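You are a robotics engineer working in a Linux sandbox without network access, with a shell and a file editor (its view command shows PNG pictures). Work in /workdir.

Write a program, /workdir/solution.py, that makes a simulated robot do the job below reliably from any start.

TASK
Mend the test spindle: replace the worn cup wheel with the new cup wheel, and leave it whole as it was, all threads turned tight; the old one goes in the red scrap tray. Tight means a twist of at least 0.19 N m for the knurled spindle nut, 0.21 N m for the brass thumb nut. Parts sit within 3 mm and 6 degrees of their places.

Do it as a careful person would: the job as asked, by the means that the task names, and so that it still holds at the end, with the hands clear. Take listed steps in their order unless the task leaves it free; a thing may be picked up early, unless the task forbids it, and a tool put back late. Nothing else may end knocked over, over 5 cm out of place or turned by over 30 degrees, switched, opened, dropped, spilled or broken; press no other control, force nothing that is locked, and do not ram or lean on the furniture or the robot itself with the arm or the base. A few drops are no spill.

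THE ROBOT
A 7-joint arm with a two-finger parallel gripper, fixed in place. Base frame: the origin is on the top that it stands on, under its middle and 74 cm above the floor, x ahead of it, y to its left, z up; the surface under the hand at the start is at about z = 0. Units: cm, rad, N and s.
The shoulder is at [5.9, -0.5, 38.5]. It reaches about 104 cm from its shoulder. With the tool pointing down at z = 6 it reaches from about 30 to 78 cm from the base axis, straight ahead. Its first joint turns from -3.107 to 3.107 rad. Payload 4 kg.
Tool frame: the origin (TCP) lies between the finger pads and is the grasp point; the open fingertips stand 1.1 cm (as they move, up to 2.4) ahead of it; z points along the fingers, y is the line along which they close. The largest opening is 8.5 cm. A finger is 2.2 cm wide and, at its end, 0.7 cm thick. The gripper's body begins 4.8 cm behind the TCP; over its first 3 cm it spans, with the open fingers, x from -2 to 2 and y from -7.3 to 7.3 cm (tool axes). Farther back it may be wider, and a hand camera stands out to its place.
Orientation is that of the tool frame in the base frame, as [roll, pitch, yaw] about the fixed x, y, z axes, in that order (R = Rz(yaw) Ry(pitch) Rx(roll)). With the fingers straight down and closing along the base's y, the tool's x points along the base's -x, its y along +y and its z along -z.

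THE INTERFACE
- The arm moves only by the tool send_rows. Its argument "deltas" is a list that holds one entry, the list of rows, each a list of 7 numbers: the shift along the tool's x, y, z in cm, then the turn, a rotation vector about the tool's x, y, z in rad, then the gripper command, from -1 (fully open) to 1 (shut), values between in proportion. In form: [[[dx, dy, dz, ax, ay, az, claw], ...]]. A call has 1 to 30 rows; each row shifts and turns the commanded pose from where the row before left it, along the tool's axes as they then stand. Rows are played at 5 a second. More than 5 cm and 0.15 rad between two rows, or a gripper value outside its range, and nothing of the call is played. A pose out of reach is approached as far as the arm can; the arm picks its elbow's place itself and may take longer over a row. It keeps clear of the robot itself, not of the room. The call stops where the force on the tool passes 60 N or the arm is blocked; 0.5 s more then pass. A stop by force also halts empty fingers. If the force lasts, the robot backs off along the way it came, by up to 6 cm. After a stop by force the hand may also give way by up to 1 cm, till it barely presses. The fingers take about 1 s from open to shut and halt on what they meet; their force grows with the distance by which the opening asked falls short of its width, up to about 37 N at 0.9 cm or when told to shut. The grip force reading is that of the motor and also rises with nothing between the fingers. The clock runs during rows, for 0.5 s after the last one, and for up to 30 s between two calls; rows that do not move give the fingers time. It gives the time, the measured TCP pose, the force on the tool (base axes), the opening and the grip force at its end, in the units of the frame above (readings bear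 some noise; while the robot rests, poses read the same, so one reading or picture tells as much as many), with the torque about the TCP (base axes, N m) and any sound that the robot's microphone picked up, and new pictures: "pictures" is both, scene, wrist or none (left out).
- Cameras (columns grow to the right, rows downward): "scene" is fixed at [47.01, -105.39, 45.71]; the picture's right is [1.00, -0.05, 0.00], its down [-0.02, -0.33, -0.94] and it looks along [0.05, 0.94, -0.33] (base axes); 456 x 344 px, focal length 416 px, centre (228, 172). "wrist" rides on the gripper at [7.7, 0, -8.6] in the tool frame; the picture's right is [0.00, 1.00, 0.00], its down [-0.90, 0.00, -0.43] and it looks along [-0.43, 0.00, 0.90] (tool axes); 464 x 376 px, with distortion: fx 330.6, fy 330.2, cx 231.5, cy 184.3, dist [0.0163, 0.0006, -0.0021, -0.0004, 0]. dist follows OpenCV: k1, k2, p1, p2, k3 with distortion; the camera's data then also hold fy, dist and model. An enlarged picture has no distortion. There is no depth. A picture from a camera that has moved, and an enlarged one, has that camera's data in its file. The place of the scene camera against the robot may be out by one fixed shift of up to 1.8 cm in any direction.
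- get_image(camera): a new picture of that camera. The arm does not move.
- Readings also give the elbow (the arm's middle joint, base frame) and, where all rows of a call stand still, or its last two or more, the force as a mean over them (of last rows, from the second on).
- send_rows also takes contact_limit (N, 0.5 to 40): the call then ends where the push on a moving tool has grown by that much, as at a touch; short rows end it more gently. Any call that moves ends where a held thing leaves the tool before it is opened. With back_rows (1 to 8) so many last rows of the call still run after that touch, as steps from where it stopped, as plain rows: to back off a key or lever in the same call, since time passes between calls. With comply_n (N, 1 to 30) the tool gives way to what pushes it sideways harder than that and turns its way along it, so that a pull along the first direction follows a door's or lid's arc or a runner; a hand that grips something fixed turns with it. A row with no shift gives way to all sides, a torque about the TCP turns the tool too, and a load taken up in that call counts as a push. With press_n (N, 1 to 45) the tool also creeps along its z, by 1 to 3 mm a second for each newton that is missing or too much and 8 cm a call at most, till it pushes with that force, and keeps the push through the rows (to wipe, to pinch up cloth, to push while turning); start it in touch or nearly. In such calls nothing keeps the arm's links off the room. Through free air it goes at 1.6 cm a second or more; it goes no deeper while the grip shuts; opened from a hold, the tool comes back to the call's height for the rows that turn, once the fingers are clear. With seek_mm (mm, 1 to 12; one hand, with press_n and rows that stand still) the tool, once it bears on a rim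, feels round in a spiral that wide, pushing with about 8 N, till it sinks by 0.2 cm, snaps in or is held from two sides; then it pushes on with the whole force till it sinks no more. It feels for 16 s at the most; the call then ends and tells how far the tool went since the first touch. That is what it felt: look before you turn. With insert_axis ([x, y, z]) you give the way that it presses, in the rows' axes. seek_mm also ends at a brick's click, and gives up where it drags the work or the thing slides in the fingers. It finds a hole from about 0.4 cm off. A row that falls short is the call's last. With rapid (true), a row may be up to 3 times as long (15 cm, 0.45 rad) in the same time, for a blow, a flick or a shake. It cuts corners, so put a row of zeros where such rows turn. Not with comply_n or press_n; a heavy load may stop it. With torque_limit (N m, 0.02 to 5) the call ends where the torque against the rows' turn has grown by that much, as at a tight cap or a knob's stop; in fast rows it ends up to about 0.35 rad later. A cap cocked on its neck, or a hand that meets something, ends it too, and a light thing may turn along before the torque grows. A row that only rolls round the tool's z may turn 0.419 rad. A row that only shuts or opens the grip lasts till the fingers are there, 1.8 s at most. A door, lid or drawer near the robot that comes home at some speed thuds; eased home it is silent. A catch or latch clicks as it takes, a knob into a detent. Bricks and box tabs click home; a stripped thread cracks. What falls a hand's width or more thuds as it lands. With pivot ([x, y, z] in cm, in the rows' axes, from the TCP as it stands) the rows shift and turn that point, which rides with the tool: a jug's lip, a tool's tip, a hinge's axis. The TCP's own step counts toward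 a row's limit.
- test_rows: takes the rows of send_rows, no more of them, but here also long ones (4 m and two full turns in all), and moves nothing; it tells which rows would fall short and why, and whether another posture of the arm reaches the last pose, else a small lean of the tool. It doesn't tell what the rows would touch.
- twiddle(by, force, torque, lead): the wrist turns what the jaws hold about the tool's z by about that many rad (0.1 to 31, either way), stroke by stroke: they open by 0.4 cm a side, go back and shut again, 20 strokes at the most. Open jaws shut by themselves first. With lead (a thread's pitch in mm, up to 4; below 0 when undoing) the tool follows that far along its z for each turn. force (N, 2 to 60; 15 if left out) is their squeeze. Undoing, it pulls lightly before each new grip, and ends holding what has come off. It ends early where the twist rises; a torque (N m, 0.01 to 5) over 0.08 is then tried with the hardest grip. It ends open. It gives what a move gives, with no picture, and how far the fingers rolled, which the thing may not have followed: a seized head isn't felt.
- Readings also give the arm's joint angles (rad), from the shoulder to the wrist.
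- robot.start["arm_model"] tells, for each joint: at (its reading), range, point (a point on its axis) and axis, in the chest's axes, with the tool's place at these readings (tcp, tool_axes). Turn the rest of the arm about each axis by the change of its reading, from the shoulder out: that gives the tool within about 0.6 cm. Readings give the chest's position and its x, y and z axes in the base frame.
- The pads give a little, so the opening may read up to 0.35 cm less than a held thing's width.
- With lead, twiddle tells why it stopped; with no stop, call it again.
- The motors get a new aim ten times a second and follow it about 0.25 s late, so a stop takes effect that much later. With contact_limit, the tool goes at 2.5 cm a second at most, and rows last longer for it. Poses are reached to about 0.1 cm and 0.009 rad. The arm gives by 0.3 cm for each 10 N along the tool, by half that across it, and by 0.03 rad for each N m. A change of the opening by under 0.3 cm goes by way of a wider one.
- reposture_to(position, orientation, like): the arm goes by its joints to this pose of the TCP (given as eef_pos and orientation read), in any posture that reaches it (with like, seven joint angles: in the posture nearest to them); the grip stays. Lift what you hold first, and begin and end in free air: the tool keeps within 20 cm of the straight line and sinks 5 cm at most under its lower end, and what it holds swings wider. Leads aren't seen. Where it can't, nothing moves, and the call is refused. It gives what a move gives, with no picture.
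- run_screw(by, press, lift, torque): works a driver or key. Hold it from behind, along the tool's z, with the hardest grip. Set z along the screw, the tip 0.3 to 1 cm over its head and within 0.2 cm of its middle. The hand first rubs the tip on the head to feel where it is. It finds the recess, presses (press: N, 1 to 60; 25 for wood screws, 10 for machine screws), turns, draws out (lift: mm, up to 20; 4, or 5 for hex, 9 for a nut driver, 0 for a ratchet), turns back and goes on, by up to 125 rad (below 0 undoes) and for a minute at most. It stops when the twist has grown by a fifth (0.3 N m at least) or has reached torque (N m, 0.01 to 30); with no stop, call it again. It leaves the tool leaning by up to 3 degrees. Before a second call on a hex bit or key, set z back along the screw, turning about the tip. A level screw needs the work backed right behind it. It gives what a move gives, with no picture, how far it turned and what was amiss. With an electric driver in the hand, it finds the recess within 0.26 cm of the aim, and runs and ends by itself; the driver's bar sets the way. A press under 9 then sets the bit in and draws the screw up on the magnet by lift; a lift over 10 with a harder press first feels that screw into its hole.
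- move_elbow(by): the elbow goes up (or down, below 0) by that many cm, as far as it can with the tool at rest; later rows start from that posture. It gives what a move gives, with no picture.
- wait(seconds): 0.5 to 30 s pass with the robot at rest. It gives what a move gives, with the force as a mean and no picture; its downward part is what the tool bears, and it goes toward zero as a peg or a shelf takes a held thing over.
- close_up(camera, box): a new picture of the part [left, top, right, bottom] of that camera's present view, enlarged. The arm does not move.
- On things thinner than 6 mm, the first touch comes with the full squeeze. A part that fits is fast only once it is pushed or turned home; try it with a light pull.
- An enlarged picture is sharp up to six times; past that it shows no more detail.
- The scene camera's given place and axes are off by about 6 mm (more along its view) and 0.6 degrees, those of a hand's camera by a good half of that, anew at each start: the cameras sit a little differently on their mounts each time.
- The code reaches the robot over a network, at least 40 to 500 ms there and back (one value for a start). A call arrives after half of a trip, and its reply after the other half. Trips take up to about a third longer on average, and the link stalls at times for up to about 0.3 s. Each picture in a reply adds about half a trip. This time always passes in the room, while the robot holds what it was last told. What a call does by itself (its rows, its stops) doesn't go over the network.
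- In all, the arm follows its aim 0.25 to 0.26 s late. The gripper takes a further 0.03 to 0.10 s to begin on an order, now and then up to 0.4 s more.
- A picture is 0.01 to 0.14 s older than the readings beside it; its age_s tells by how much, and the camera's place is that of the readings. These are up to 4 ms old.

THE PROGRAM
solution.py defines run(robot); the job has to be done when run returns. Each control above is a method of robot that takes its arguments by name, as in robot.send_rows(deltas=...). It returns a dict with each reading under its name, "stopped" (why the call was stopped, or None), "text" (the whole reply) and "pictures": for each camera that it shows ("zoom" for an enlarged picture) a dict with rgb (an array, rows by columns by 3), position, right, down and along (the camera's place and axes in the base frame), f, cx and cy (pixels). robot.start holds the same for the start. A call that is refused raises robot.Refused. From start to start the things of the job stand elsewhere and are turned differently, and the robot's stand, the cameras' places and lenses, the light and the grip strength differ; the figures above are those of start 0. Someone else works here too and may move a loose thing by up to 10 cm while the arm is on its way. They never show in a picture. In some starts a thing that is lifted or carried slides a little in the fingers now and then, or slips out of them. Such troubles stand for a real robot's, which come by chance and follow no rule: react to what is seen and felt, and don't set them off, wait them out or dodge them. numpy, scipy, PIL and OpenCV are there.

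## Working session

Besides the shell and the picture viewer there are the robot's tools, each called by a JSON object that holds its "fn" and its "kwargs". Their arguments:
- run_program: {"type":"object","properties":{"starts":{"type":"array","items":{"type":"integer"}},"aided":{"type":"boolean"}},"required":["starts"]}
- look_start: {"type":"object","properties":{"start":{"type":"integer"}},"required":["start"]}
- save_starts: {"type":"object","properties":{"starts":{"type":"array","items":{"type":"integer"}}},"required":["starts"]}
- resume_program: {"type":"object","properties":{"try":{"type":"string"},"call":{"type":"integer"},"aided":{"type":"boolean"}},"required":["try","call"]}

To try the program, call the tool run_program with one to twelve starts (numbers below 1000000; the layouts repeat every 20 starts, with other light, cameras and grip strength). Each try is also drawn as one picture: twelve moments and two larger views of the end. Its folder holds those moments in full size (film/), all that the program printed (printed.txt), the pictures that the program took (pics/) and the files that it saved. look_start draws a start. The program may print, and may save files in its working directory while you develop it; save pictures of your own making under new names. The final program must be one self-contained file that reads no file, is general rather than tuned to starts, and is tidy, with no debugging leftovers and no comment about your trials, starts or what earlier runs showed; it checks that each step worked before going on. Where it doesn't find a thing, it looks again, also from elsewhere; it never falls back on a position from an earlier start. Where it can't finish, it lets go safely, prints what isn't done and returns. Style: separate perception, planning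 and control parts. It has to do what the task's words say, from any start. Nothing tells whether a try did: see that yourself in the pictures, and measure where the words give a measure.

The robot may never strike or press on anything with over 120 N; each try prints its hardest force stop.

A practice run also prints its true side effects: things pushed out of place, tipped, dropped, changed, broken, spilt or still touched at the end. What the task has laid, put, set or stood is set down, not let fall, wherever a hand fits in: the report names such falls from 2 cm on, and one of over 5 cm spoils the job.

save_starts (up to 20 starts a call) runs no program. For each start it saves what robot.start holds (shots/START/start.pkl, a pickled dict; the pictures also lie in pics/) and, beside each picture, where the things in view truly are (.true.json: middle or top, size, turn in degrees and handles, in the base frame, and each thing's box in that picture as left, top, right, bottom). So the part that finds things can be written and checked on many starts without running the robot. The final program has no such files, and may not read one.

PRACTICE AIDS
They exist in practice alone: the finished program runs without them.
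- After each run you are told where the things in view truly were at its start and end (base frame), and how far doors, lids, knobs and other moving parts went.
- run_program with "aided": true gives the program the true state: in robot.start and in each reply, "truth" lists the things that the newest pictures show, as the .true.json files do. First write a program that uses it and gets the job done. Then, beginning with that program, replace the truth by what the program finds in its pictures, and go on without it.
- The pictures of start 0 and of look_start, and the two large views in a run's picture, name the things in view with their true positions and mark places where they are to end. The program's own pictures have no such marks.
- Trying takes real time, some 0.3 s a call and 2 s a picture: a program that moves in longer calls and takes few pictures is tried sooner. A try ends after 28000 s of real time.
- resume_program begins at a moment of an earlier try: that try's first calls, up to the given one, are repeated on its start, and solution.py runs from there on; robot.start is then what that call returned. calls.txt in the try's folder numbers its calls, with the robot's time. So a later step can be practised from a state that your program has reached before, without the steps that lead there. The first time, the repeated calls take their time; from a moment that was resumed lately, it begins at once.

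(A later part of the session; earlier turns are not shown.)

View /workdir/dev/a.png

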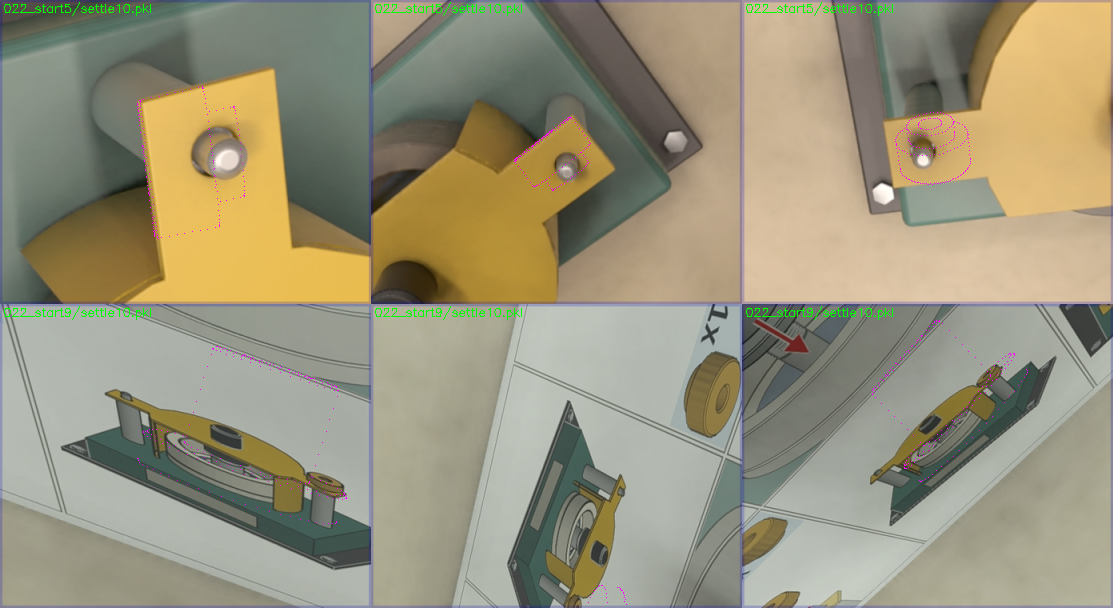

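```bash
cd /workdir && wc -l src/* && cat src/00_head.py src/10_shapes.py src/15_parts.py
```

```text
  218 src/00_head.py
  109 src/10_shapes.py
   87 src/15_parts.py
  233 src/20_view.py
  164 src/25_eyes.py
  296 src/30_plan.py
  102 src/40_arm.py
  310 src/50_hand.py
  133 src/60_job.py
 1652 total
"""Change the cup wheel of the test spindle.

The spindle is stripped (brass nut, hood, knurled nut, flange, worn wheel), the
worn wheel is laid in the scrap tray, and all is built up again round the new
wheel. Units: cm, rad, N and N m. The file has four parts: geometry,
perception, planning and control; the job itself comes last.
"""
from collections import namedtuple
from contextlib import suppress
from functools import partial
from itertools import chain, islice

import cv2
import numpy as np
from scipy.ndimage import maximum_filter1d
from scipy.optimize import least_squares
from scipy.spatial.transform import Rotation


class Failure(Exception):
    """A step that could not be done."""


# =============================================================================
# Geometry: poses and the shapes of the parts
# =============================================================================

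UP = np.array([0.0, 0.0, 1.0])


def turn(rotvec):
    return Rotation.from_rotvec(rotvec).as_matrix()


def rotvec_of(rot):
    return Rotation.from_matrix(rot).as_rotvec()


def wrap(angle):
    return (angle + np.pi) % (2 * np.pi) - np.pi


def unit(heading):
    return np.array([np.cos(heading), np.sin(heading), 0.0])


def at(point, z):
    return np.array([point[0], point[1], z], float)


def flat_distance(a, b):
    return float(np.hypot(a[0] - b[0], a[1] - b[1]))


def swing(a, b):
    """The least rotation that takes direction a to direction b."""
    axis = np.cross(a, b)
    size = np.linalg.norm(axis)
    if size < 1e-9:
        return np.eye(3) if a @ b > 0 else turn([np.pi, 0, 0])
    return turn(axis / size * np.arctan2(size, a @ b))


def pointing_down(heading, lean=0.0):
    """Tool axes with x along the heading; a lean tips the fingers that way."""
    x = unit(heading)
    return np.c_[x, np.cross(-UP, x), -UP] @ turn([0, lean, 0])


class Pose:
    """A rigid placement: position p and rotation matrix rot."""

    def __init__(self, p, rot=None):
        self.p = np.array(p, float)
        self.rot = np.eye(3) if rot is None else np.array(rot, float)

    def __mul__(self, other):
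        return Pose(self.apply(other.p), self.rot @ other.rot)

    def apply(self, points):
        return np.asarray(points, float) @ self.rot.T + self.p

    def inverse(self):
        return Pose(-self.rot.T @ self.p, self.rot.T)

    def shifted(self, by):
        return Pose(self.p + by, self.rot)

    def at_height(self, z):
        return Pose(at(self.p, z), self.rot)

    def nudged(self, step):
        """Shifted by step[:3] and turned by step[3:], both in its own axes."""
        return self * Pose(step[:3], turn(step[3:]))

    def turned(self, rot, pivot):
        """Turned about a point; both are given in the outer frame."""
        return Pose(pivot + rot @ (self.p - pivot), rot @ self.rot)

    def spun(self, angle):
        """Turned about its own z."""
        return Pose(self.p, self.rot @ turn(UP * angle))

    def levelled(self):
        return Pose(self.p, swing(self.axis, UP) @ self.rot)

    @property
    def axis(self):
        return self.rot[:, 2]

    @property
    def tilt(self):
        return float(np.arccos(np.clip(self.rot[2, 2], -1, 1)))

    @property
    def heading(self):
        return float(np.arctan2(self.rot[1, 0], self.rot[0, 0]))


def ring(radius, z, count, centre=(0.0, 0.0), arc=(0.0, 2 * np.pi)):
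    """Points and tangents along a level circle or arc."""
    a = arc[0] + (np.arange(count) + 0.5) / count * (arc[1] - arc[0])
    points = np.c_[centre[0] + radius * np.cos(a), centre[1] + radius * np.sin(a), np.full(count, z)]
    return points, np.c_[-np.sin(a), np.cos(a), np.zeros(count)]


def segment(a, b, count):
    """Points and tangents along a straight edge."""
    a, b = np.array(a, float), np.array(b, float)
    share = (np.arange(count)[:, None] + 0.5) / count
    return a + share * (b - a), np.tile((b - a) / np.linalg.norm(b - a), (count, 1))


def lattice(xs, ys, zs):
    return np.stack(np.meshgrid(xs, ys, zs), axis=-1).reshape(-1, 3).astype(float)


class Shape:
    """A solid with its origin in the middle of its foot; skin holds points on its surface."""

    radius, height, skin = 0.0, 0.0, None
    repeat = 0.0  # the turn about its axis after which it looks the same
    steepest = np.pi  # the greatest tilt at which it is looked for

    def curves(self, eye):
        raise NotImplementedError

    def contains(self, points):
        raise NotImplementedError

    @property
    def middle(self):
        return UP * self.height / 2

    def attitudes(self, tipped, grain=0.7):
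        """Axes that it may lie with, level or else tipped about its x, in steps of some grain cm at its rim."""
        step = grain / self.radius
        tilts = np.linspace(0, np.pi, 2 * round(np.pi / 2 / max(step, 0.2)) + 1)
        tilts = tilts[1:-1] if tipped else tilts[[0, -1]]
        return [turn(UP * heading) @ turn([-tilt, 0, 0]) for tilt in tilts[tilts <= self.steepest]
                for heading in np.linspace(0, 2 * np.pi if tipped else self.repeat, endpoint=False,
                                           num=int(max(self.repeat, 2 * np.pi * np.sin(tilt)) / step) + 1)]

    def hides(self, points, eye):
        sight = eye - points
        sight /= np.linalg.norm(sight, axis=1, keepdims=True)
        span = np.hypot(2 * self.radius, self.height)
        start = np.maximum(((self.middle - points) * sight).sum(axis=1) - span / 2, 0)
        steps = start + np.geomspace(0.12, span, 24)[:, None]
        return self.contains(points + steps[..., None] * sight).any(axis=0)

    def edges(self, eye):
        """Points and tangents of the edges that an eye at this place sees."""
        points, tangents = (np.vstack(c) for c in zip(*self.curves(eye)))
        seen = ~self.hides(points, eye)
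        return points[seen], tangents[seen]

    def lowest(self, pose):
        return float(pose.apply(self.skin)[:, 2].min())

    def resting(self, point, rot):
        """The pose with these axes whose middle is over the point and whose lowest edge is level with it."""
        pose = Pose(point - rot @ self.middle, rot)
        return pose.shifted(UP * (point[2] - self.lowest(pose)))


class Turned(Shape):
    """A solid of revolution, given by its section as (radius, height) corners."""

    GRAIN = 0.01

    def __init__(self, section, marks=()):
        self.section = np.array(section, float)
        self.radius, self.height = self.section.max(axis=0)
        self.rings = [ring(r, z, int(16 + 40 * r / self.radius)) for r, z in [*section, *marks] if r > 0]
        outline = np.vstack([np.linspace(a, b, int(np.linalg.norm(b - a) / 0.8) + 1, endpoint=False)
                             for a, b in zip(self.section, np.roll(self.section, -1, axis=0))])
        self.skin = np.vstack([ring(r, z, int(9 * r) + 4)[0] for r, z in outline])
        corners = np.round(self.section / self.GRAIN).astype(np.int32) + [0, 4]
        filled = cv2.fillPoly(np.zeros(corners.max(axis=0)[::-1] + 5, np.uint8), [corners], 1)
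        self.filled = cv2.erode(filled, np.ones((5, 5), np.uint8)).astype(bool)

    def curves(self, eye):
        found = list(self.rings)
        away, bearing = np.hypot(eye[0], eye[1]), np.arctan2(eye[1], eye[0])
        for (r, z0), (r1, z1) in zip(self.section, self.section[1:]):
            if r == r1 and z1 > z0 and 0 < r < away:
                count = min(int(8 * (z1 - z0) / self.radius * away / np.linalg.norm(eye)) + 1, 10)
                for side in (-1, 1):
                    foot = r * unit(bearing + side * np.arccos(r / away))
                    found.append(segment(at(foot, z0), at(foot, z1), count))
        return found

    def contains(self, points):
        row = np.clip(points[..., 2] / self.GRAIN + 4.5, 0, self.filled.shape[0] - 1)
        column = np.minimum(np.hypot(points[..., 0], points[..., 1]) / self.GRAIN + 0.5, self.filled.shape[1] - 1)
        return self.filled[row.astype(int), column.astype(int)]


class Hood(Shape):
    """The guard: a cut disc with two holed tabs along x, a skirt and a knob."""

    DISC, FLAT, TOP, PLATE = 6.1, -3.05, 7.7, 0.3
    TAB_END, TAB_SIDE, HOLE, HOLE_AT = 9.5, 1.3, 0.5, 8.2
    radius, height, repeat, steepest = 9.6, 10.3, 2 * np.pi, 1.8

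    def __init__(self):
        r, top, side, end = self.DISC, self.TOP, self.TAB_SIDE, self.TAB_END
        self.knob = Turned([(0, top), (1.2, top), (1.2, 10.05), (0.95, 10.3), (0, 10.3)])
        root, cut = np.arcsin(side / r), np.arcsin(self.FLAT / r)
        corner = r * np.cos(cut)
        self.outline = [ring(r, top, 44, arc=(root, np.pi - root)), ring(r, top, 5, arc=(cut, -root)),
                        ring(r, top, 5, arc=(np.pi + root, np.pi - cut)), ring(r, 0.0, 24, arc=(cut, np.pi - cut))]
        for way in (-1, 1):
            self.outline.append(segment((way * corner, self.FLAT, 0), (way * corner, self.FLAT, top), 8))
            for z in (top, top - self.PLATE):
                self.outline += [segment((0, self.FLAT, z), (way * corner, self.FLAT, z), 12),
                                 ring(self.HOLE, z, 16, centre=(way * self.HOLE_AT, 0)),
                                 segment((way * end, -side, z), (way * end, side, z), 8),
                                 segment((way * r, -side, z), (way * end, -side, z), 10),
                                 segment((way * r, side, z), (way * end, side, z), 10)]
        plate = lattice(np.linspace(-end, end, 21), np.linspace(self.FLAT, r, 12), [top])
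        skirt = [ring(r, z, 28, arc=(cut, np.pi - cut))[0] for z in np.linspace(0, top, 8)]
        self.skin = np.vstack([plate[self.covers(*plate.T[:2], 0.1)], *skirt, self.knob.skin])

    def curves(self, eye):
        return self.outline + self.knob.curves(eye)

    def covers(self, x, y, margin=0.0):
        disc = (np.hypot(x, y) < self.DISC + margin) & (y > self.FLAT - margin)
        return disc | (abs(x) < self.TAB_END + margin) & (abs(y) < self.TAB_SIDE + margin)

    def contains(self, points):
        x, y, z = np.moveaxis(points, -1, 0)
        plate = self.covers(x, y, -0.03) & (z > self.TOP - self.PLATE)
        body = (np.hypot(x, y) < self.DISC - 0.03) & (y > self.FLAT + 0.02) & (z > 0)
        return (plate | body) & (z < self.TOP) | self.knob.contains(points)


class Tray(Shape):
    """A square tray with thin walls."""

    INNER, FLOOR = 8.2, 0.4
    radius, height, repeat, steepest = 8.5, 3.0, np.pi / 2, 0.0

    def __init__(self):
        self.outline = [segment(at(half * unit(a) - 7 * unit(a + np.pi / 2), z),
                                at(half * unit(a) + 7 * unit(a + np.pi / 2), z), 20)
                        for a in np.arange(4) * np.pi / 2
                        for half, z in ((self.radius, self.height), (self.radius, 0), (self.INNER, self.FLOOR))]
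        walls = lattice(*[np.linspace(-self.radius, self.radius, 24)] * 2, np.linspace(0, self.height, 3))
        self.skin = walls[abs(walls).max(axis=1) > self.INNER]

    def curves(self, eye):
        return self.outline

    def contains(self, points):
        out, z = abs(points[..., :2]).max(axis=-1), points[..., 2]
        return (out < self.radius - 0.02) & (z > 0) & (z < np.where(out > self.INNER + 0.02, self.height, self.FLOOR))


class Fixture(Shape):
    """The spindle's body: a block on a foot plate, with the shaft between two posts."""

    SHAFT_TOP, STUD_TOP, TOP = 11.65, 14.65, 5.0
    radius, height = 12.0, TOP

    def __init__(self):
        pins = [ring(radius, z, 8, centre=(x, 0))[0] for radius, x, top in
                ((0.6, 0, self.SHAFT_TOP), (0.9, -Hood.HOLE_AT, self.STUD_TOP), (0.9, Hood.HOLE_AT, self.STUD_TOP))
                for z in np.linspace(self.TOP, top, 12)]
        self.skin = np.vstack([lattice(np.linspace(-10, 10, 26), np.linspace(-6.5, 6.5, 17), [self.TOP]), *pins,
                               lattice(np.linspace(-12.5, 12.5, 28), np.linspace(-7.3, 7.3, 17), [0.8]),
                               ring(2.0, self.TOP + 1, 16)[0]])

    def contains(self, points):
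        return (abs(points) < [9.9, 6.4, self.TOP - 0.3]).all(axis=-1)


class Stand(Shape):
    """The plate that the arm is bolted to, in the base frame; it juts out over the bench."""

    NEAR, FAR, UNDER, TOP = (-9.0, -12.5), (12.0, 22.0), 7.0, 10.0
    skin = lattice(*np.linspace(NEAR, FAR, 40).T, [TOP])

    def clearance(self, points):
        return np.linalg.norm(points[..., :2] - np.clip(points[..., :2], self.NEAR, self.FAR), axis=-1)

    def hides(self, points, eye):
        shares = [(z - points[:, 2:]) / (eye[2] - points[:, 2:]) for z in (self.UNDER, self.TOP)]
        return np.any([(self.clearance(points + share * (eye - points)) < 0.3) & (share[:, 0] > 0)
                       for share in shares], axis=0)


STAND_SHAPE = Stand()
FIXTURE_SHAPE = Fixture()
HOOD_SHAPE = Hood()
TRAY_SHAPE = Tray()
BRASS_SHAPE = Turned([(0.45, 0), (0.9, 0), (0.9, 0.55), (1.4, 0.55), (1.4, 1.79), (1.34, 1.85), (0.51, 1.85),
                      (0.45, 1.79)])
KNURLED_SHAPE = Turned([(0.65, 0), (1.15, 0), (1.15, 0.56), (1.8, 0.56), (1.8, 2.09), (1.74, 2.15), (0.71, 2.15),
                        (0.65, 2.09)])
FLANGE_SHAPE = Turned([(0.66, 0), (2.06, 0), (2.1, 0.54), (2.04, 0.6), (1.3, 0.6), (1.3, 2.54), (1.24, 2.6),
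                       (0.72, 2.6), (0.66, 2.54)])
WHEEL_SHAPE = Turned([(0.67, 0), (5, 0), (5, 3.94), (4.94, 4), (3.88, 4), (3.84, 3.94), (3.84, 1.2), (0.67, 1.2)],
                     marks=[(3.13, 1.2)])


class Thing:
    """Something that can be recognised; pose is where it was last seen or felt."""

    perches = (0.0,)  # the heights at which it is looked for
    leeway = (0.5, 0.5, 0, 0, 0, 0.1)  # by how much a rough sighting may be out, along and about x, y and z

    def __init__(self, name, shape, tint=None, pose=None):
        self.name, self.shape, self.tint, self.pose = name, shape, tint, pose
        self.lost = False

    @property
    def middle(self):
        return self.pose.apply(self.shape.middle)


Pinch = namedtuple("Pinch", "out height width leans")
Thread = namedtuple("Thread", "pitch length twist")


class Part(Thing):
    """A part of the spindle.

    seat is the place of its foot in the spindle's frame, and pin_top the height
    of its foot as it meets the pin that it slips over. pinches tells where the
    fingers can take it, and how far from its axis they may lean there.
    """

    perches = (0.0, 5.0, 11.0)
    leeway = (0.5, 0.5, 0.5, 0.2, 0.2, 0.2)

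    def __init__(self, name, shape, tint, seat, pin_top, pinches, thread=None):
        super().__init__(name, shape, tint)
        self.seat, self.pin_top, self.pinches, self.thread = Pose(seat), pin_top, pinches, thread
        self.pinch = pinches[0]

    @property
    def opening(self):
        return self.pinch.width + 1.5


class Station:
    """The things of the job. The spindle's frame has x toward the brass nut and y toward its back."""

    def __init__(self):
        shaft, stud, rim = Fixture.SHAFT_TOP, Fixture.STUD_TOP, [Pinch(4.35, 2.6, 1.36, (0, 0.8))]
        self.fixture = Thing("spindle", FIXTURE_SHAPE)
        self.tray = Thing("scrap tray", TRAY_SHAPE, "red")
        self.worn = Part("worn cup wheel", WHEEL_SHAPE, "grey or blue", (0, 0, 6.0), shaft, rim)
        self.new = Part("new cup wheel", WHEEL_SHAPE, "grey or blue", (0, 0, 6.0), shaft, rim)
        self.flange = Part("wheel flange", FLANGE_SHAPE, "grey", (0, 0, 7.2), shaft,
                           [Pinch(0, 1.8, 2.6, (0, 1.6)), Pinch(0, 0.3, 4.2, (1.2, 4))])
        self.knurled = Part("knurled spindle nut", KNURLED_SHAPE, "black", (0, 0, 9.8), shaft,
                            [Pinch(0, 1.4, 3.55, (0, 4))], Thread(0.175, 1.1, 0.19))
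        self.hood = Part("wheel hood", HOOD_SHAPE, "yellow", (0, 0, 5.3), stud - Hood.TOP + Hood.PLATE,
                         [Pinch(0, 9.0, 2.4, (0, 1.15))])
        self.brass = Part("brass thumb nut", BRASS_SHAPE, "yellow or glaring", (Hood.HOLE_AT, 0, 13.0), stud,
                          [Pinch(0, 1.3, 2.78, (0, 4))], Thread(0.125, 0.8, 0.21))
        self.things = [Thing("robot's stand", STAND_SHAPE, pose=Pose(np.zeros(3))), self.fixture, self.tray,
                       self.worn, self.new, self.flange, self.knurled, self.hood, self.brass]

    @property
    def frame(self):
        return self.fixture.pose

    def seat(self, part):
        return self.frame * part.seat

    def others(self, thing):
        return [other for other in self.things if other is not thing and other.pose is not None]

    def over_seat(self, part):
        return flat_distance(part.pose.p, self.seat(part).p) < 1.3 and part.pose.tilt < 0.3

    def on_pin(self, part):
        return self.over_seat(part) and part.pose.p[2] < part.pin_top

    def seated(self, part):
        off = self.seat(part).inverse() * part.pose
        top = UP * part.pinch.height
        square = not part.shape.repeat or abs(off.heading) < 0.1
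        return np.linalg.norm(off.apply(top) - top) < 0.3 and off.tilt < 0.1 and square

    def in_tray(self, part):
        off = self.tray.pose.inverse() * part.pose
        return abs(off.apply(part.shape.middle)[:2]).max() < 4 and off.apply(part.shape.skin)[:, 2].max() < 5.4
```

```bash
cd /workdir && cat src/20_view.py src/25_eyes.py
```

```text
# =============================================================================
# Perception: fitting the shapes to pictures
# =============================================================================

# Colours, as log ratios against the table: red to green, blue to green, brightness.
TINTS = {
    "table": lambda red, blue, light: (abs(red) < 0.06) & (abs(blue + 0.03) < 0.1) & (light > -0.9),
    "yellow": lambda red, blue, light: (red > -0.1) & (blue < -0.22),
    "yellow or glaring": lambda red, blue, light: (red > -0.2) & ((blue < -0.2) | (light > 0.12)),
    "red": lambda red, blue, light: (red > 0.24) & (blue > -0.12),
    "grey": lambda red, blue, light: (red > -0.2) & (blue - red > 0.06) & (blue < 0.35),
    "black": lambda red, blue, light: (abs(red) < 0.2) & (light < -0.25),
    "grey or blue": lambda red, blue, light: blue - red > 0.08,
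}

Sighting = namedtuple("Sighting", "score pose")


def tones(rgb):
    red, green, blue = np.moveaxis(np.log(cv2.GaussianBlur(np.float32(rgb), (0, 0), 1.0) + 8), -1, 0)
    return np.dstack([red - green, blue - green, green])


def table_tone(rgb):
    """The commonest of the bright colours in a picture of the bench."""
    tone = tones(rgb).reshape(-1, 3)
    tone = tone[tone[:, 2] > np.percentile(tone[:, 2], 85) - 0.4]
    mode = np.median(tone, axis=0)
    for width in (0.08, 0.05, 0.04):
        off = np.linalg.norm(tone[:, :2] - mode[:2], axis=1)
        mode = np.median(tone[off < off.min() + width], axis=0)
    return mode


def fingertip_reach(gap):
    """How far the fingertips stand ahead of the TCP at this opening."""
    return 2.4 - 0.093 * (max(gap, 1.0) / 2 - 0.5) ** 2


def edge_merit(contrast):
    return contrast ** 2 / (contrast ** 2 + 0.07 ** 2)


def step_across(gx, gy, nx, ny):
    """The step in log colour across a normal, counted only where the edge runs square to it."""
    across, along = (np.sqrt(np.einsum("...i,...i", g, g) / 3) for g in (gx * nx + gy * ny, gy * nx - gx * ny))
    return np.maximum(across - 1.5 * along, 0)


class View:
    """One picture with its camera, its colours and gradients, and the fingers masked out."""

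    BEARINGS = 12

    def __init__(self, picture, table, mount=np.zeros(6), tool=None, gap=None):
        self.rgb = np.asarray(picture["rgb"], np.float32)
        self.focal = np.array([picture["f"], picture.get("fy", picture["f"])])
        self.centre = np.array([picture["cx"], picture["cy"]])
        self.dist = np.array(picture.get("dist", np.zeros(5)), float)
        axes = np.c_[picture["right"], picture["down"], picture["along"]]
        self.stated = Pose(picture["position"], Rotation.from_matrix(axes).as_matrix())
        self.camera = self.stated.nudged(mount)
        self.tool, self.table = tool, table
        self.clear = np.zeros(self.rgb.shape[:2], np.uint8)
        self.clear[3:-3, 3:-3] = 1
        if tool is not None:
            self._mask_fingers(gap)
        smooth = cv2.GaussianBlur(np.log(self.rgb + 20), (0, 0), 1.0)
        self.gradients = [cv2.Sobel(smooth, cv2.CV_32F, *order, scale=0.44) * self.clear[..., None]
                          for order in ((1, 0), (0, 1))]
        self._maps = {}

    def _mask_fingers(self, gap):
        tip, inner = fingertip_reach(gap), gap / 2
        pad = [(1.15, inner, tip), (1.15, inner + 0.9, tip), (1.2, inner, tip - 3.8), (1.2, inner + 2.0, tip - 3.8),
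               (0.9, inner + 1.6, tip - 1.0)]
        link = [(1.5, inner, tip - 3.7), (1.5, inner + 2.0, tip - 3.7), (1.5, inner + 4.2, tip - 6.3),
                (2.0, inner, tip - 7.5), (2.0, inner + 3.5, tip - 7.5)]
        for side in (-1, 1):
            for block in (pad, link):
                corners = [(face * x, side * y, z) for x, y, z in block for face in (-1, 1)]
                outline = np.clip(self.project(self.tool.apply(corners)), -9999, 9999)
                cv2.fillConvexPoly(self.clear, cv2.convexHull(outline.astype(np.int32)), 0)

    def project(self, points, camera=None):
        camera = camera or self.camera
        local = (np.asarray(points) - camera.p) @ camera.rot
        xy = local[..., :2] / np.maximum(local[..., 2:], 0.5)
        if self.dist.any():
            k1, k2, p1, p2, _ = self.dist
            x, y = xy[..., 0], xy[..., 1]
            r2 = np.minimum(x * x + y * y, 4.0)
            gain = 1 + k1 * r2 + k2 * r2 * r2
            xy = np.stack([x * gain + 2 * p1 * x * y + p2 * (r2 + 2 * x * x),
                           y * gain + 2 * p2 * x * y + p1 * (r2 + 2 * y * y)], axis=-1)
        return xy * self.focal + self.centre

    def on_plane(self, pixel, z):
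        """Where the ray of a pixel meets the level plane at height z (lens distortion left out)."""
        ray = self.camera.rot @ np.r_[(np.asarray(pixel) - self.centre) / self.focal, 1.0]
        return self.camera.p + ray * (z - self.camera.p[2]) / min(ray[2], -1e-3)

    def scale(self, point):
        """Pixels to the centimetre at a point."""
        return self.focal[0] / max((point - self.camera.p) @ self.camera.axis, 5.0)

    def shows(self, pixels):
        return self.sample(self.clear, pixels, cv2.INTER_NEAREST) > 0

    @staticmethod
    def sample(image, pixels, method=cv2.INTER_LINEAR):
        grid = np.asarray(pixels, np.float32).reshape(-1, pixels.shape[-2], 2)
        return cv2.remap(image, grid, None, method).reshape(pixels.shape[:-1] + image.shape[2:])

    def tinted(self, tint):
        """1 where the picture has this colour."""
        if tint not in self._maps:
            self._maps[tint] = TINTS[tint](*np.moveaxis(tones(self.rgb) - self.table, -1, 0)) * self.clear
        return self._maps[tint]

    def patches(self, tint, z):
        """(Area in square cm, middle) of each patch of a colour, taken to lie at height z."""
        count, _, stats, middles = cv2.connectedComponentsWithStats(self.tinted(tint))
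        places = [self.on_plane(middle, z) for middle in middles]
        return [(stats[i, cv2.CC_STAT_AREA] / self.scale(places[i]) ** 2, places[i]) for i in range(1, count)]

    def edge_maps(self, slack):
        """For each bearing of a normal, the merit of the best such edge within slack pixels."""
        if slack not in self._maps:
            disc = cv2.getStructuringElement(cv2.MORPH_ELLIPSE, (2 * slack + 1,) * 2)
            normals = [np.float32(unit(k * np.pi / self.BEARINGS)[:2]) for k in range(self.BEARINGS)]
            self._maps[slack] = [cv2.dilate(np.uint8(255 * edge_merit(step_across(*self.gradients, *normal))), disc)
                                 for normal in normals]
        return self._maps[slack]

    def trace(self, shape, pose, others=()):
        """The edges of a placed shape that this view shows: its own points, pixels, normals."""
        points, tangents = shape.edges(pose.inverse().apply(self.camera.p))
        pixels = self.project(pose.apply(points))
        along = self.project(pose.apply(points + 0.01 * tangents)) - pixels
        normals = along[:, ::-1] * [1, -1] / (np.linalg.norm(along, axis=1, keepdims=True) + 1e-12)
        keep = self.shows(pixels)
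        for other in others:
            back = other.pose.inverse()
            keep &= ~other.shape.hides((back * pose).apply(points), back.apply(self.camera.p))
        return points[keep], pixels[keep], normals[keep], keep.mean()

    def slide(self, thing, pose, reach, others=(), slack=0.06):
        """The best match of a thing's edges and colour, moved level by up to reach cm."""
        _, pixels, normals, share = self.trace(thing.shape, pose, others)
        if share < 0.3:
            return Sighting(0.0, pose)
        middle = pose.apply(thing.shape.skin.mean(axis=0))
        scale = self.scale(middle)
        half = min(int(reach * scale), 150)

        def around(image, pixel):
            return cv2.getRectSubPix(image, (2 * half + 1,) * 2, tuple(map(float, pixel)), patchType=cv2.CV_32F)

        maps = self.edge_maps(max(1, round(slack * scale)))
        bearings = np.round(np.arctan2(normals[:, 1], normals[:, 0]) / np.pi * self.BEARINGS).astype(int)
        edges = sum(around(maps[k % self.BEARINGS], pixel) for k, pixel in zip(bearings, pixels)) / (255 * len(pixels))
        skin = self.project(pose.apply(thing.shape.skin[::len(thing.shape.skin) // 50]))
        skin = skin[self.shows(skin)]
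        colour = sum(around(self.tinted(thing.tint), pixel) for pixel in skin) / max(len(skin), 1)
        score = edges * (0.5 + 0.5 * np.minimum(colour / 0.6, 1)) * min(1.0, 0.4 + share)
        row, column = np.unravel_index(score.argmax(), score.shape)
        pixel = self.project(middle)
        shift = self.on_plane(pixel + [column - half, row - half], middle[2]) - self.on_plane(pixel, middle[2])
        return Sighting(float(score.max()), pose.shifted(shift))

    def nearest_edges(self, pixels, normals, spread):
        """For each pixel, the offset along its normal to a close edge, and a weight from 0 to 1."""
        offsets = np.arange(-np.ceil(2.5 * spread) - 1, np.ceil(2.5 * spread) + 1.1, 0.5)
        line = pixels[:, None] + offsets[:, None] * normals[:, None]
        profile = step_across(*(self.sample(g, line) for g in self.gradients), *normals.T[..., None, None])
        left, middle, right = profile[:, :-2], profile[:, 1:-1], profile[:, 2:]
        peak = (middle > left) & (middle >= right)
        where = offsets[1:-1] + peak * 0.25 * (right - left) / np.maximum(2 * middle - left - right, 1e-6)
        merit = peak * edge_merit(middle) * np.exp(-0.5 * (where / spread) ** 2)
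        best = np.arange(len(pixels)), merit.argmax(axis=1)
        return where[best], merit[best]


def agreement(views, thing, pose, others, reach=0.0, slack=0.06):
    """The mean match of a placed thing in those of the pictures that should show it."""
    scores = [view.slide(thing, pose, reach, others, slack).score for view in views]
    return Sighting(sum(scores) / max(np.count_nonzero(scores), min(len(views), 2)), pose)


def refine(views, thing, pose, leeway, others=(), axes=np.eye(3), coarse=0.15):
    """Least squares pull of a thing's edges onto those of the pictures.

    leeway is how far the pose may be out, along and about the given axes;
    coarse is the first search width in cm.
    """
    leeway = np.array(leeway, float)
    free = np.flatnonzero(leeway)
    pivot = pose.apply(thing.shape.skin.mean(axis=0))
    x = np.zeros(6)

    def moved(step):
        return pose.turned(turn(axes @ step[3:]), pivot).shifted(axes @ step[:3])

    for spreads in ([coarse, coarse, 0.7 * coarse, 0.1], [0.07, 0.05, 0.05], [0.03, 0.02, 0.02]):
        tracks = []
        for view in views:
            points, pixels, normals, share = view.trace(thing.shape, moved(x), others)
            if share:
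                slope = np.stack([((view.project(moved(x + probe).apply(points)) - pixels) * normals).sum(axis=1)
                                  for probe in 1e-4 * np.eye(6)[free]], axis=1) / 1e-4
                tracks.append((view, points, normals, slope, view.scale(pivot)))
        for spread in spreads:
            matrix = np.diag(leeway[free] ** -2.0)
            pull = -matrix @ x[free]
            for view, points, normals, slope, scale in tracks:
                offsets, weights = view.nearest_edges(view.project(moved(x).apply(points)), normals,
                                                      max(spread * scale, 1.0))
                weights = weights / max(0.06 * scale, 1.5) ** 2
                matrix += slope.T @ (slope * weights[:, None])
                pull += slope.T @ (offsets * weights)
            x[free] += np.linalg.solve(matrix, pull)
    return agreement(views, thing, moved(x), others)


def ranked(sightings):
    return sorted(sightings, key=lambda sighting: -sighting.score)


def best(sightings):
    return max(sightings, key=lambda sighting: sighting.score, default=Sighting(0.0, None))



def sweep(view, thing, tipped, others):
    """Rough sightings of a thing at different places of a picture, the best first; its look-alikes are left out."""
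    rows, columns = view.clear.shape
    shape, rots = thing.shape, thing.shape.attitudes(tipped, 1.5 if tipped else 0.7)
    colour = cv2.boxFilter(np.float32(view.tinted(thing.tint)), -1, (96, 96), normalize=False)
    found = []
    for column, row, z in lattice(np.linspace(36, columns - 36, 7), np.linspace(36, rows - 36, 6), thing.perches):
        point = at(view.on_plane((column, row), z + shape.height / 2), z)
        scale = view.scale(point)
        if np.hypot(*point[:2]) < 120 and colour[int(row), int(column)] > (1.5 + 0.2 * shape.radius ** 2) * scale ** 2:
            found += ranked(view.slide(thing, shape.resting(point, rot), 38 / scale, slack=0.2) for rot in rots)[:2]
    taken = [view.project(other.middle) for other in others
             if abs(other.shape.radius - shape.radius) < 0.8 and other.pose.p[2] < 1]
    for sighting in ranked(view.slide(thing, pose, 1.0, others, slack=0.15) for _, pose in ranked(found)[:60]):
        middle = sighting.pose.apply(shape.middle)
        pixel, apart = view.project(middle), 0.7 * shape.radius * view.scale(middle)
        if all(np.linalg.norm(pixel - other) > apart for other in taken):
            taken.append(pixel)
            yield sighting


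def triangulate(views, thing, point, others):
    """How a thing lies that the first picture shows toward this point, from pictures taken at several places."""
    first, shape, found = views[0], thing.shape, []

    def placed(toward, rot, z):
        rise = shape.resting(np.zeros(3), rot).apply(shape.middle)[2]
        return shape.resting(at(first.on_plane(first.project(toward), z + rise), z), rot)

    for tipped in (False, True):
        rough = ranked(best(first.slide(thing, placed(point, rot, z), 1.0 + 0.3 * shape.radius, others, slack=0.15)
                            for z in thing.perches) for rot in shape.attitudes(tipped))
        deep = ranked(best(agreement(views, thing, placed(pose.apply(shape.middle), pose.rot, z), others, 0.3, 0.12)
                           for z in np.arange(0, 1.3 * max(thing.perches) + 0.1, 0.8)) for _, pose in rough[:10])
        found += [refine(views, thing, pose, thing.leeway, others, coarse=0.2) for _, pose in deep[:6]]
        if best(found).score > 0.9:
            break
    # Of poses that fit about as well, the one that explains more edges is the true one.
    return max(found, key=lambda sighting: sighting.score * len(first.trace(shape, sighting.pose)[0]) ** 0.15)


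class Eyes:
    """The cameras, and what can be measured with them from where the arm stands."""

    SURE = 0.6
    LOOSE = (0.3, 0.3, 0.3, 0.05, 0.05, 0.1)
    MOUNT_LEEWAY = (0.3, 0.3, 0.7, 0.006, 0.006, 0.006)

    def __init__(self, robot, arm, station):
        self.robot, self.arm, self.station = robot, arm, station
        first = robot.start["pictures"]["wrist"]
        self.lens = View(first, table_tone(first["rgb"]))
        self.on_tool = arm.tool.inverse() * self.lens.stated
        self.table, self.mount, self.marks = self.lens.table, np.zeros(6), []

    def scene(self):
        picture = self.robot.get_image(camera="scene")["pictures"]["scene"]
        return View(picture, table_tone(picture["rgb"]))

    def look(self, point=None, radius=0.0):
        """A picture from the hand, enlarged round the point if one is given."""
        box = None
        if point is not None:
            camera = (self.arm.tool * self.on_tool).nudged(self.mount)
            size = np.array(self.lens.clear.shape[::-1])
            half = size * max(radius * self.lens.focal[0] / np.linalg.norm(point - camera.p) / size[1], 1 / 12)
            if half[1] < 0.4 * size[1]:
                middle = np.clip(self.lens.project(point, camera), half, size - half)
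                box = [int(edge) for edge in np.r_[middle - half, middle + half]]
        if box:
            picture = self.robot.close_up(camera="wrist", box=box)["pictures"]["zoom"]
        else:
            picture = self.robot.get_image(camera="wrist")["pictures"]["wrist"]
        return View(picture, self.table, self.mount, self.arm.tool, self.arm.gap)

    def look_at(self, thing, pose):
        return self.look(pose.apply(thing.shape.middle), 1.3 * thing.shape.radius + 1.0)

    def balance(self, bare_points):
        """Learn the table's colour in the hand camera, from places known to be bare."""
        view = self.look()
        pixels = view.project(bare_points)
        pixels = pixels[view.shows(pixels)]
        self.table = table_tone(view.sample(view.rgb, pixels)[None] if len(pixels) > 50 else view.rgb)

    def spot_spindle(self):
        """Find the spindle by its hood, anywhere under the hand."""
        view, hood = self.look(), self.station.hood
        top = hood.seat.p[2] + Hood.TOP
        found = best(view.slide(hood, Pose(at(middle, hood.seat.p[2] + rise), turn(UP * heading)), 3.5, slack=0.25)
                     for area, middle in view.patches("yellow", top) if area > 60
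                     for heading in np.radians(np.arange(0, 360, 4)) for rise in (-0.7, 0.7))
        if found.score < self.SURE:
            return False
        self.station.fixture.pose = found.pose.at_height(0)
        return self.calibrate(hood, 1.5, view)

    def calibrate(self, part, reach, view=None):
        """Add a sight of a seated part, and solve for the spindle's frame and the camera's mount."""
        station = self.station
        seat = station.seat(part)
        view = view or self.look_at(part, seat)
        rough = best(view.slide(part, seat.shifted(UP * rise * reach), reach, slack=0.1 * reach)
                     for rise in (0, -0.5, 0.5, -1, 1))
        found = refine([view], part, rough.pose, (0.5, 0.5, 1, 0, 0, 0.1), coarse=0.2 * reach)
        if found.score < 0.75:
            return False
        points, pixels, _, _ = view.trace(part.shape, found.pose)
        self.marks.append((view, part.seat.apply(points[::4]), pixels[::4], 0.12 * view.scale(found.pose.p)))

        def frame_of(x):
            return station.frame.nudged([x[6], x[7], 0, 0, 0, x[8]])

        def misfit(x):
            misses = [(seen.project(frame_of(x).apply(marks), seen.stated.nudged(x[:6])) - spots) / blur
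                      for seen, marks, spots, blur in self.marks]
            return np.r_[np.vstack(misses).ravel(), x[:6] / self.MOUNT_LEEWAY]

        solved = least_squares(misfit, np.r_[self.mount, 0, 0, 0], loss="soft_l1", f_scale=0.3, x_scale="jac").x
        self.mount, station.fixture.pose = solved[:6], frame_of(solved)
        return True

    def confirm(self, thing, reach=1.0, leeway=LOOSE, guess=None):
        """Is the thing within reach cm of where it is thought to be? If so, its pose is renewed."""
        guess, others = guess or thing.pose, self.station.others(thing)
        view = self.look_at(thing, guess)
        rough = best(view.slide(thing, guess.spun(spin), reach, others, slack=0.12)
                     for spin in ((0, -0.07, 0.07) if thing.shape.repeat else (0,)))
        found = best(refine([view], thing, pose, leeway, others, self.arm.tool.rot if leeway[2] else np.eye(3))
                     for pose in (guess, rough.pose))
        trace("confirm", thing.name, found)
        if found.score > self.SURE:
            thing.pose = found.pose
        return found.score > self.SURE

    def candidates(self, thing, view):
        """Points at which a picture from the hand may show the thing, the likeliest first."""
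        others = self.station.others(thing)
        found = list(sweep(view, thing, False, others))
        yield from (pose.apply(thing.shape.middle) for score, pose in found if score > 0.85)
        if thing.pose:
            found += sweep(view, thing, True, others)
        yield from (pose.apply(thing.shape.middle) for score, pose in ranked(found) if score > 0.55)

    def settle(self, thing, point, views):
        """Do these pictures agree on the thing? If so, its pose is renewed."""
        score, pose = triangulate(views, thing, point, self.station.others(thing))
        trace("settle", thing.name, Sighting(score, pose))
        if score < self.SURE + 0.06:
            return False
        if pose.tilt < 0.06:
            pose = pose.turned(swing(pose.axis, UP), pose.apply(thing.shape.middle))
        lowest = thing.shape.lowest(pose)
        thing.pose, thing.lost = pose.shifted(-UP * lowest * (lowest < 0.3)), False
        return True

    def hints(self, thing):
        """The place at which the fixed camera seems to show the thing, if any."""
        found = sweep(self.scene(), thing, False, self.station.others(thing))
        return [pose.p for score, pose in found
                if score > 0.75 and flat_distance(pose.p, self.station.frame.p) < 60][:1]
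```

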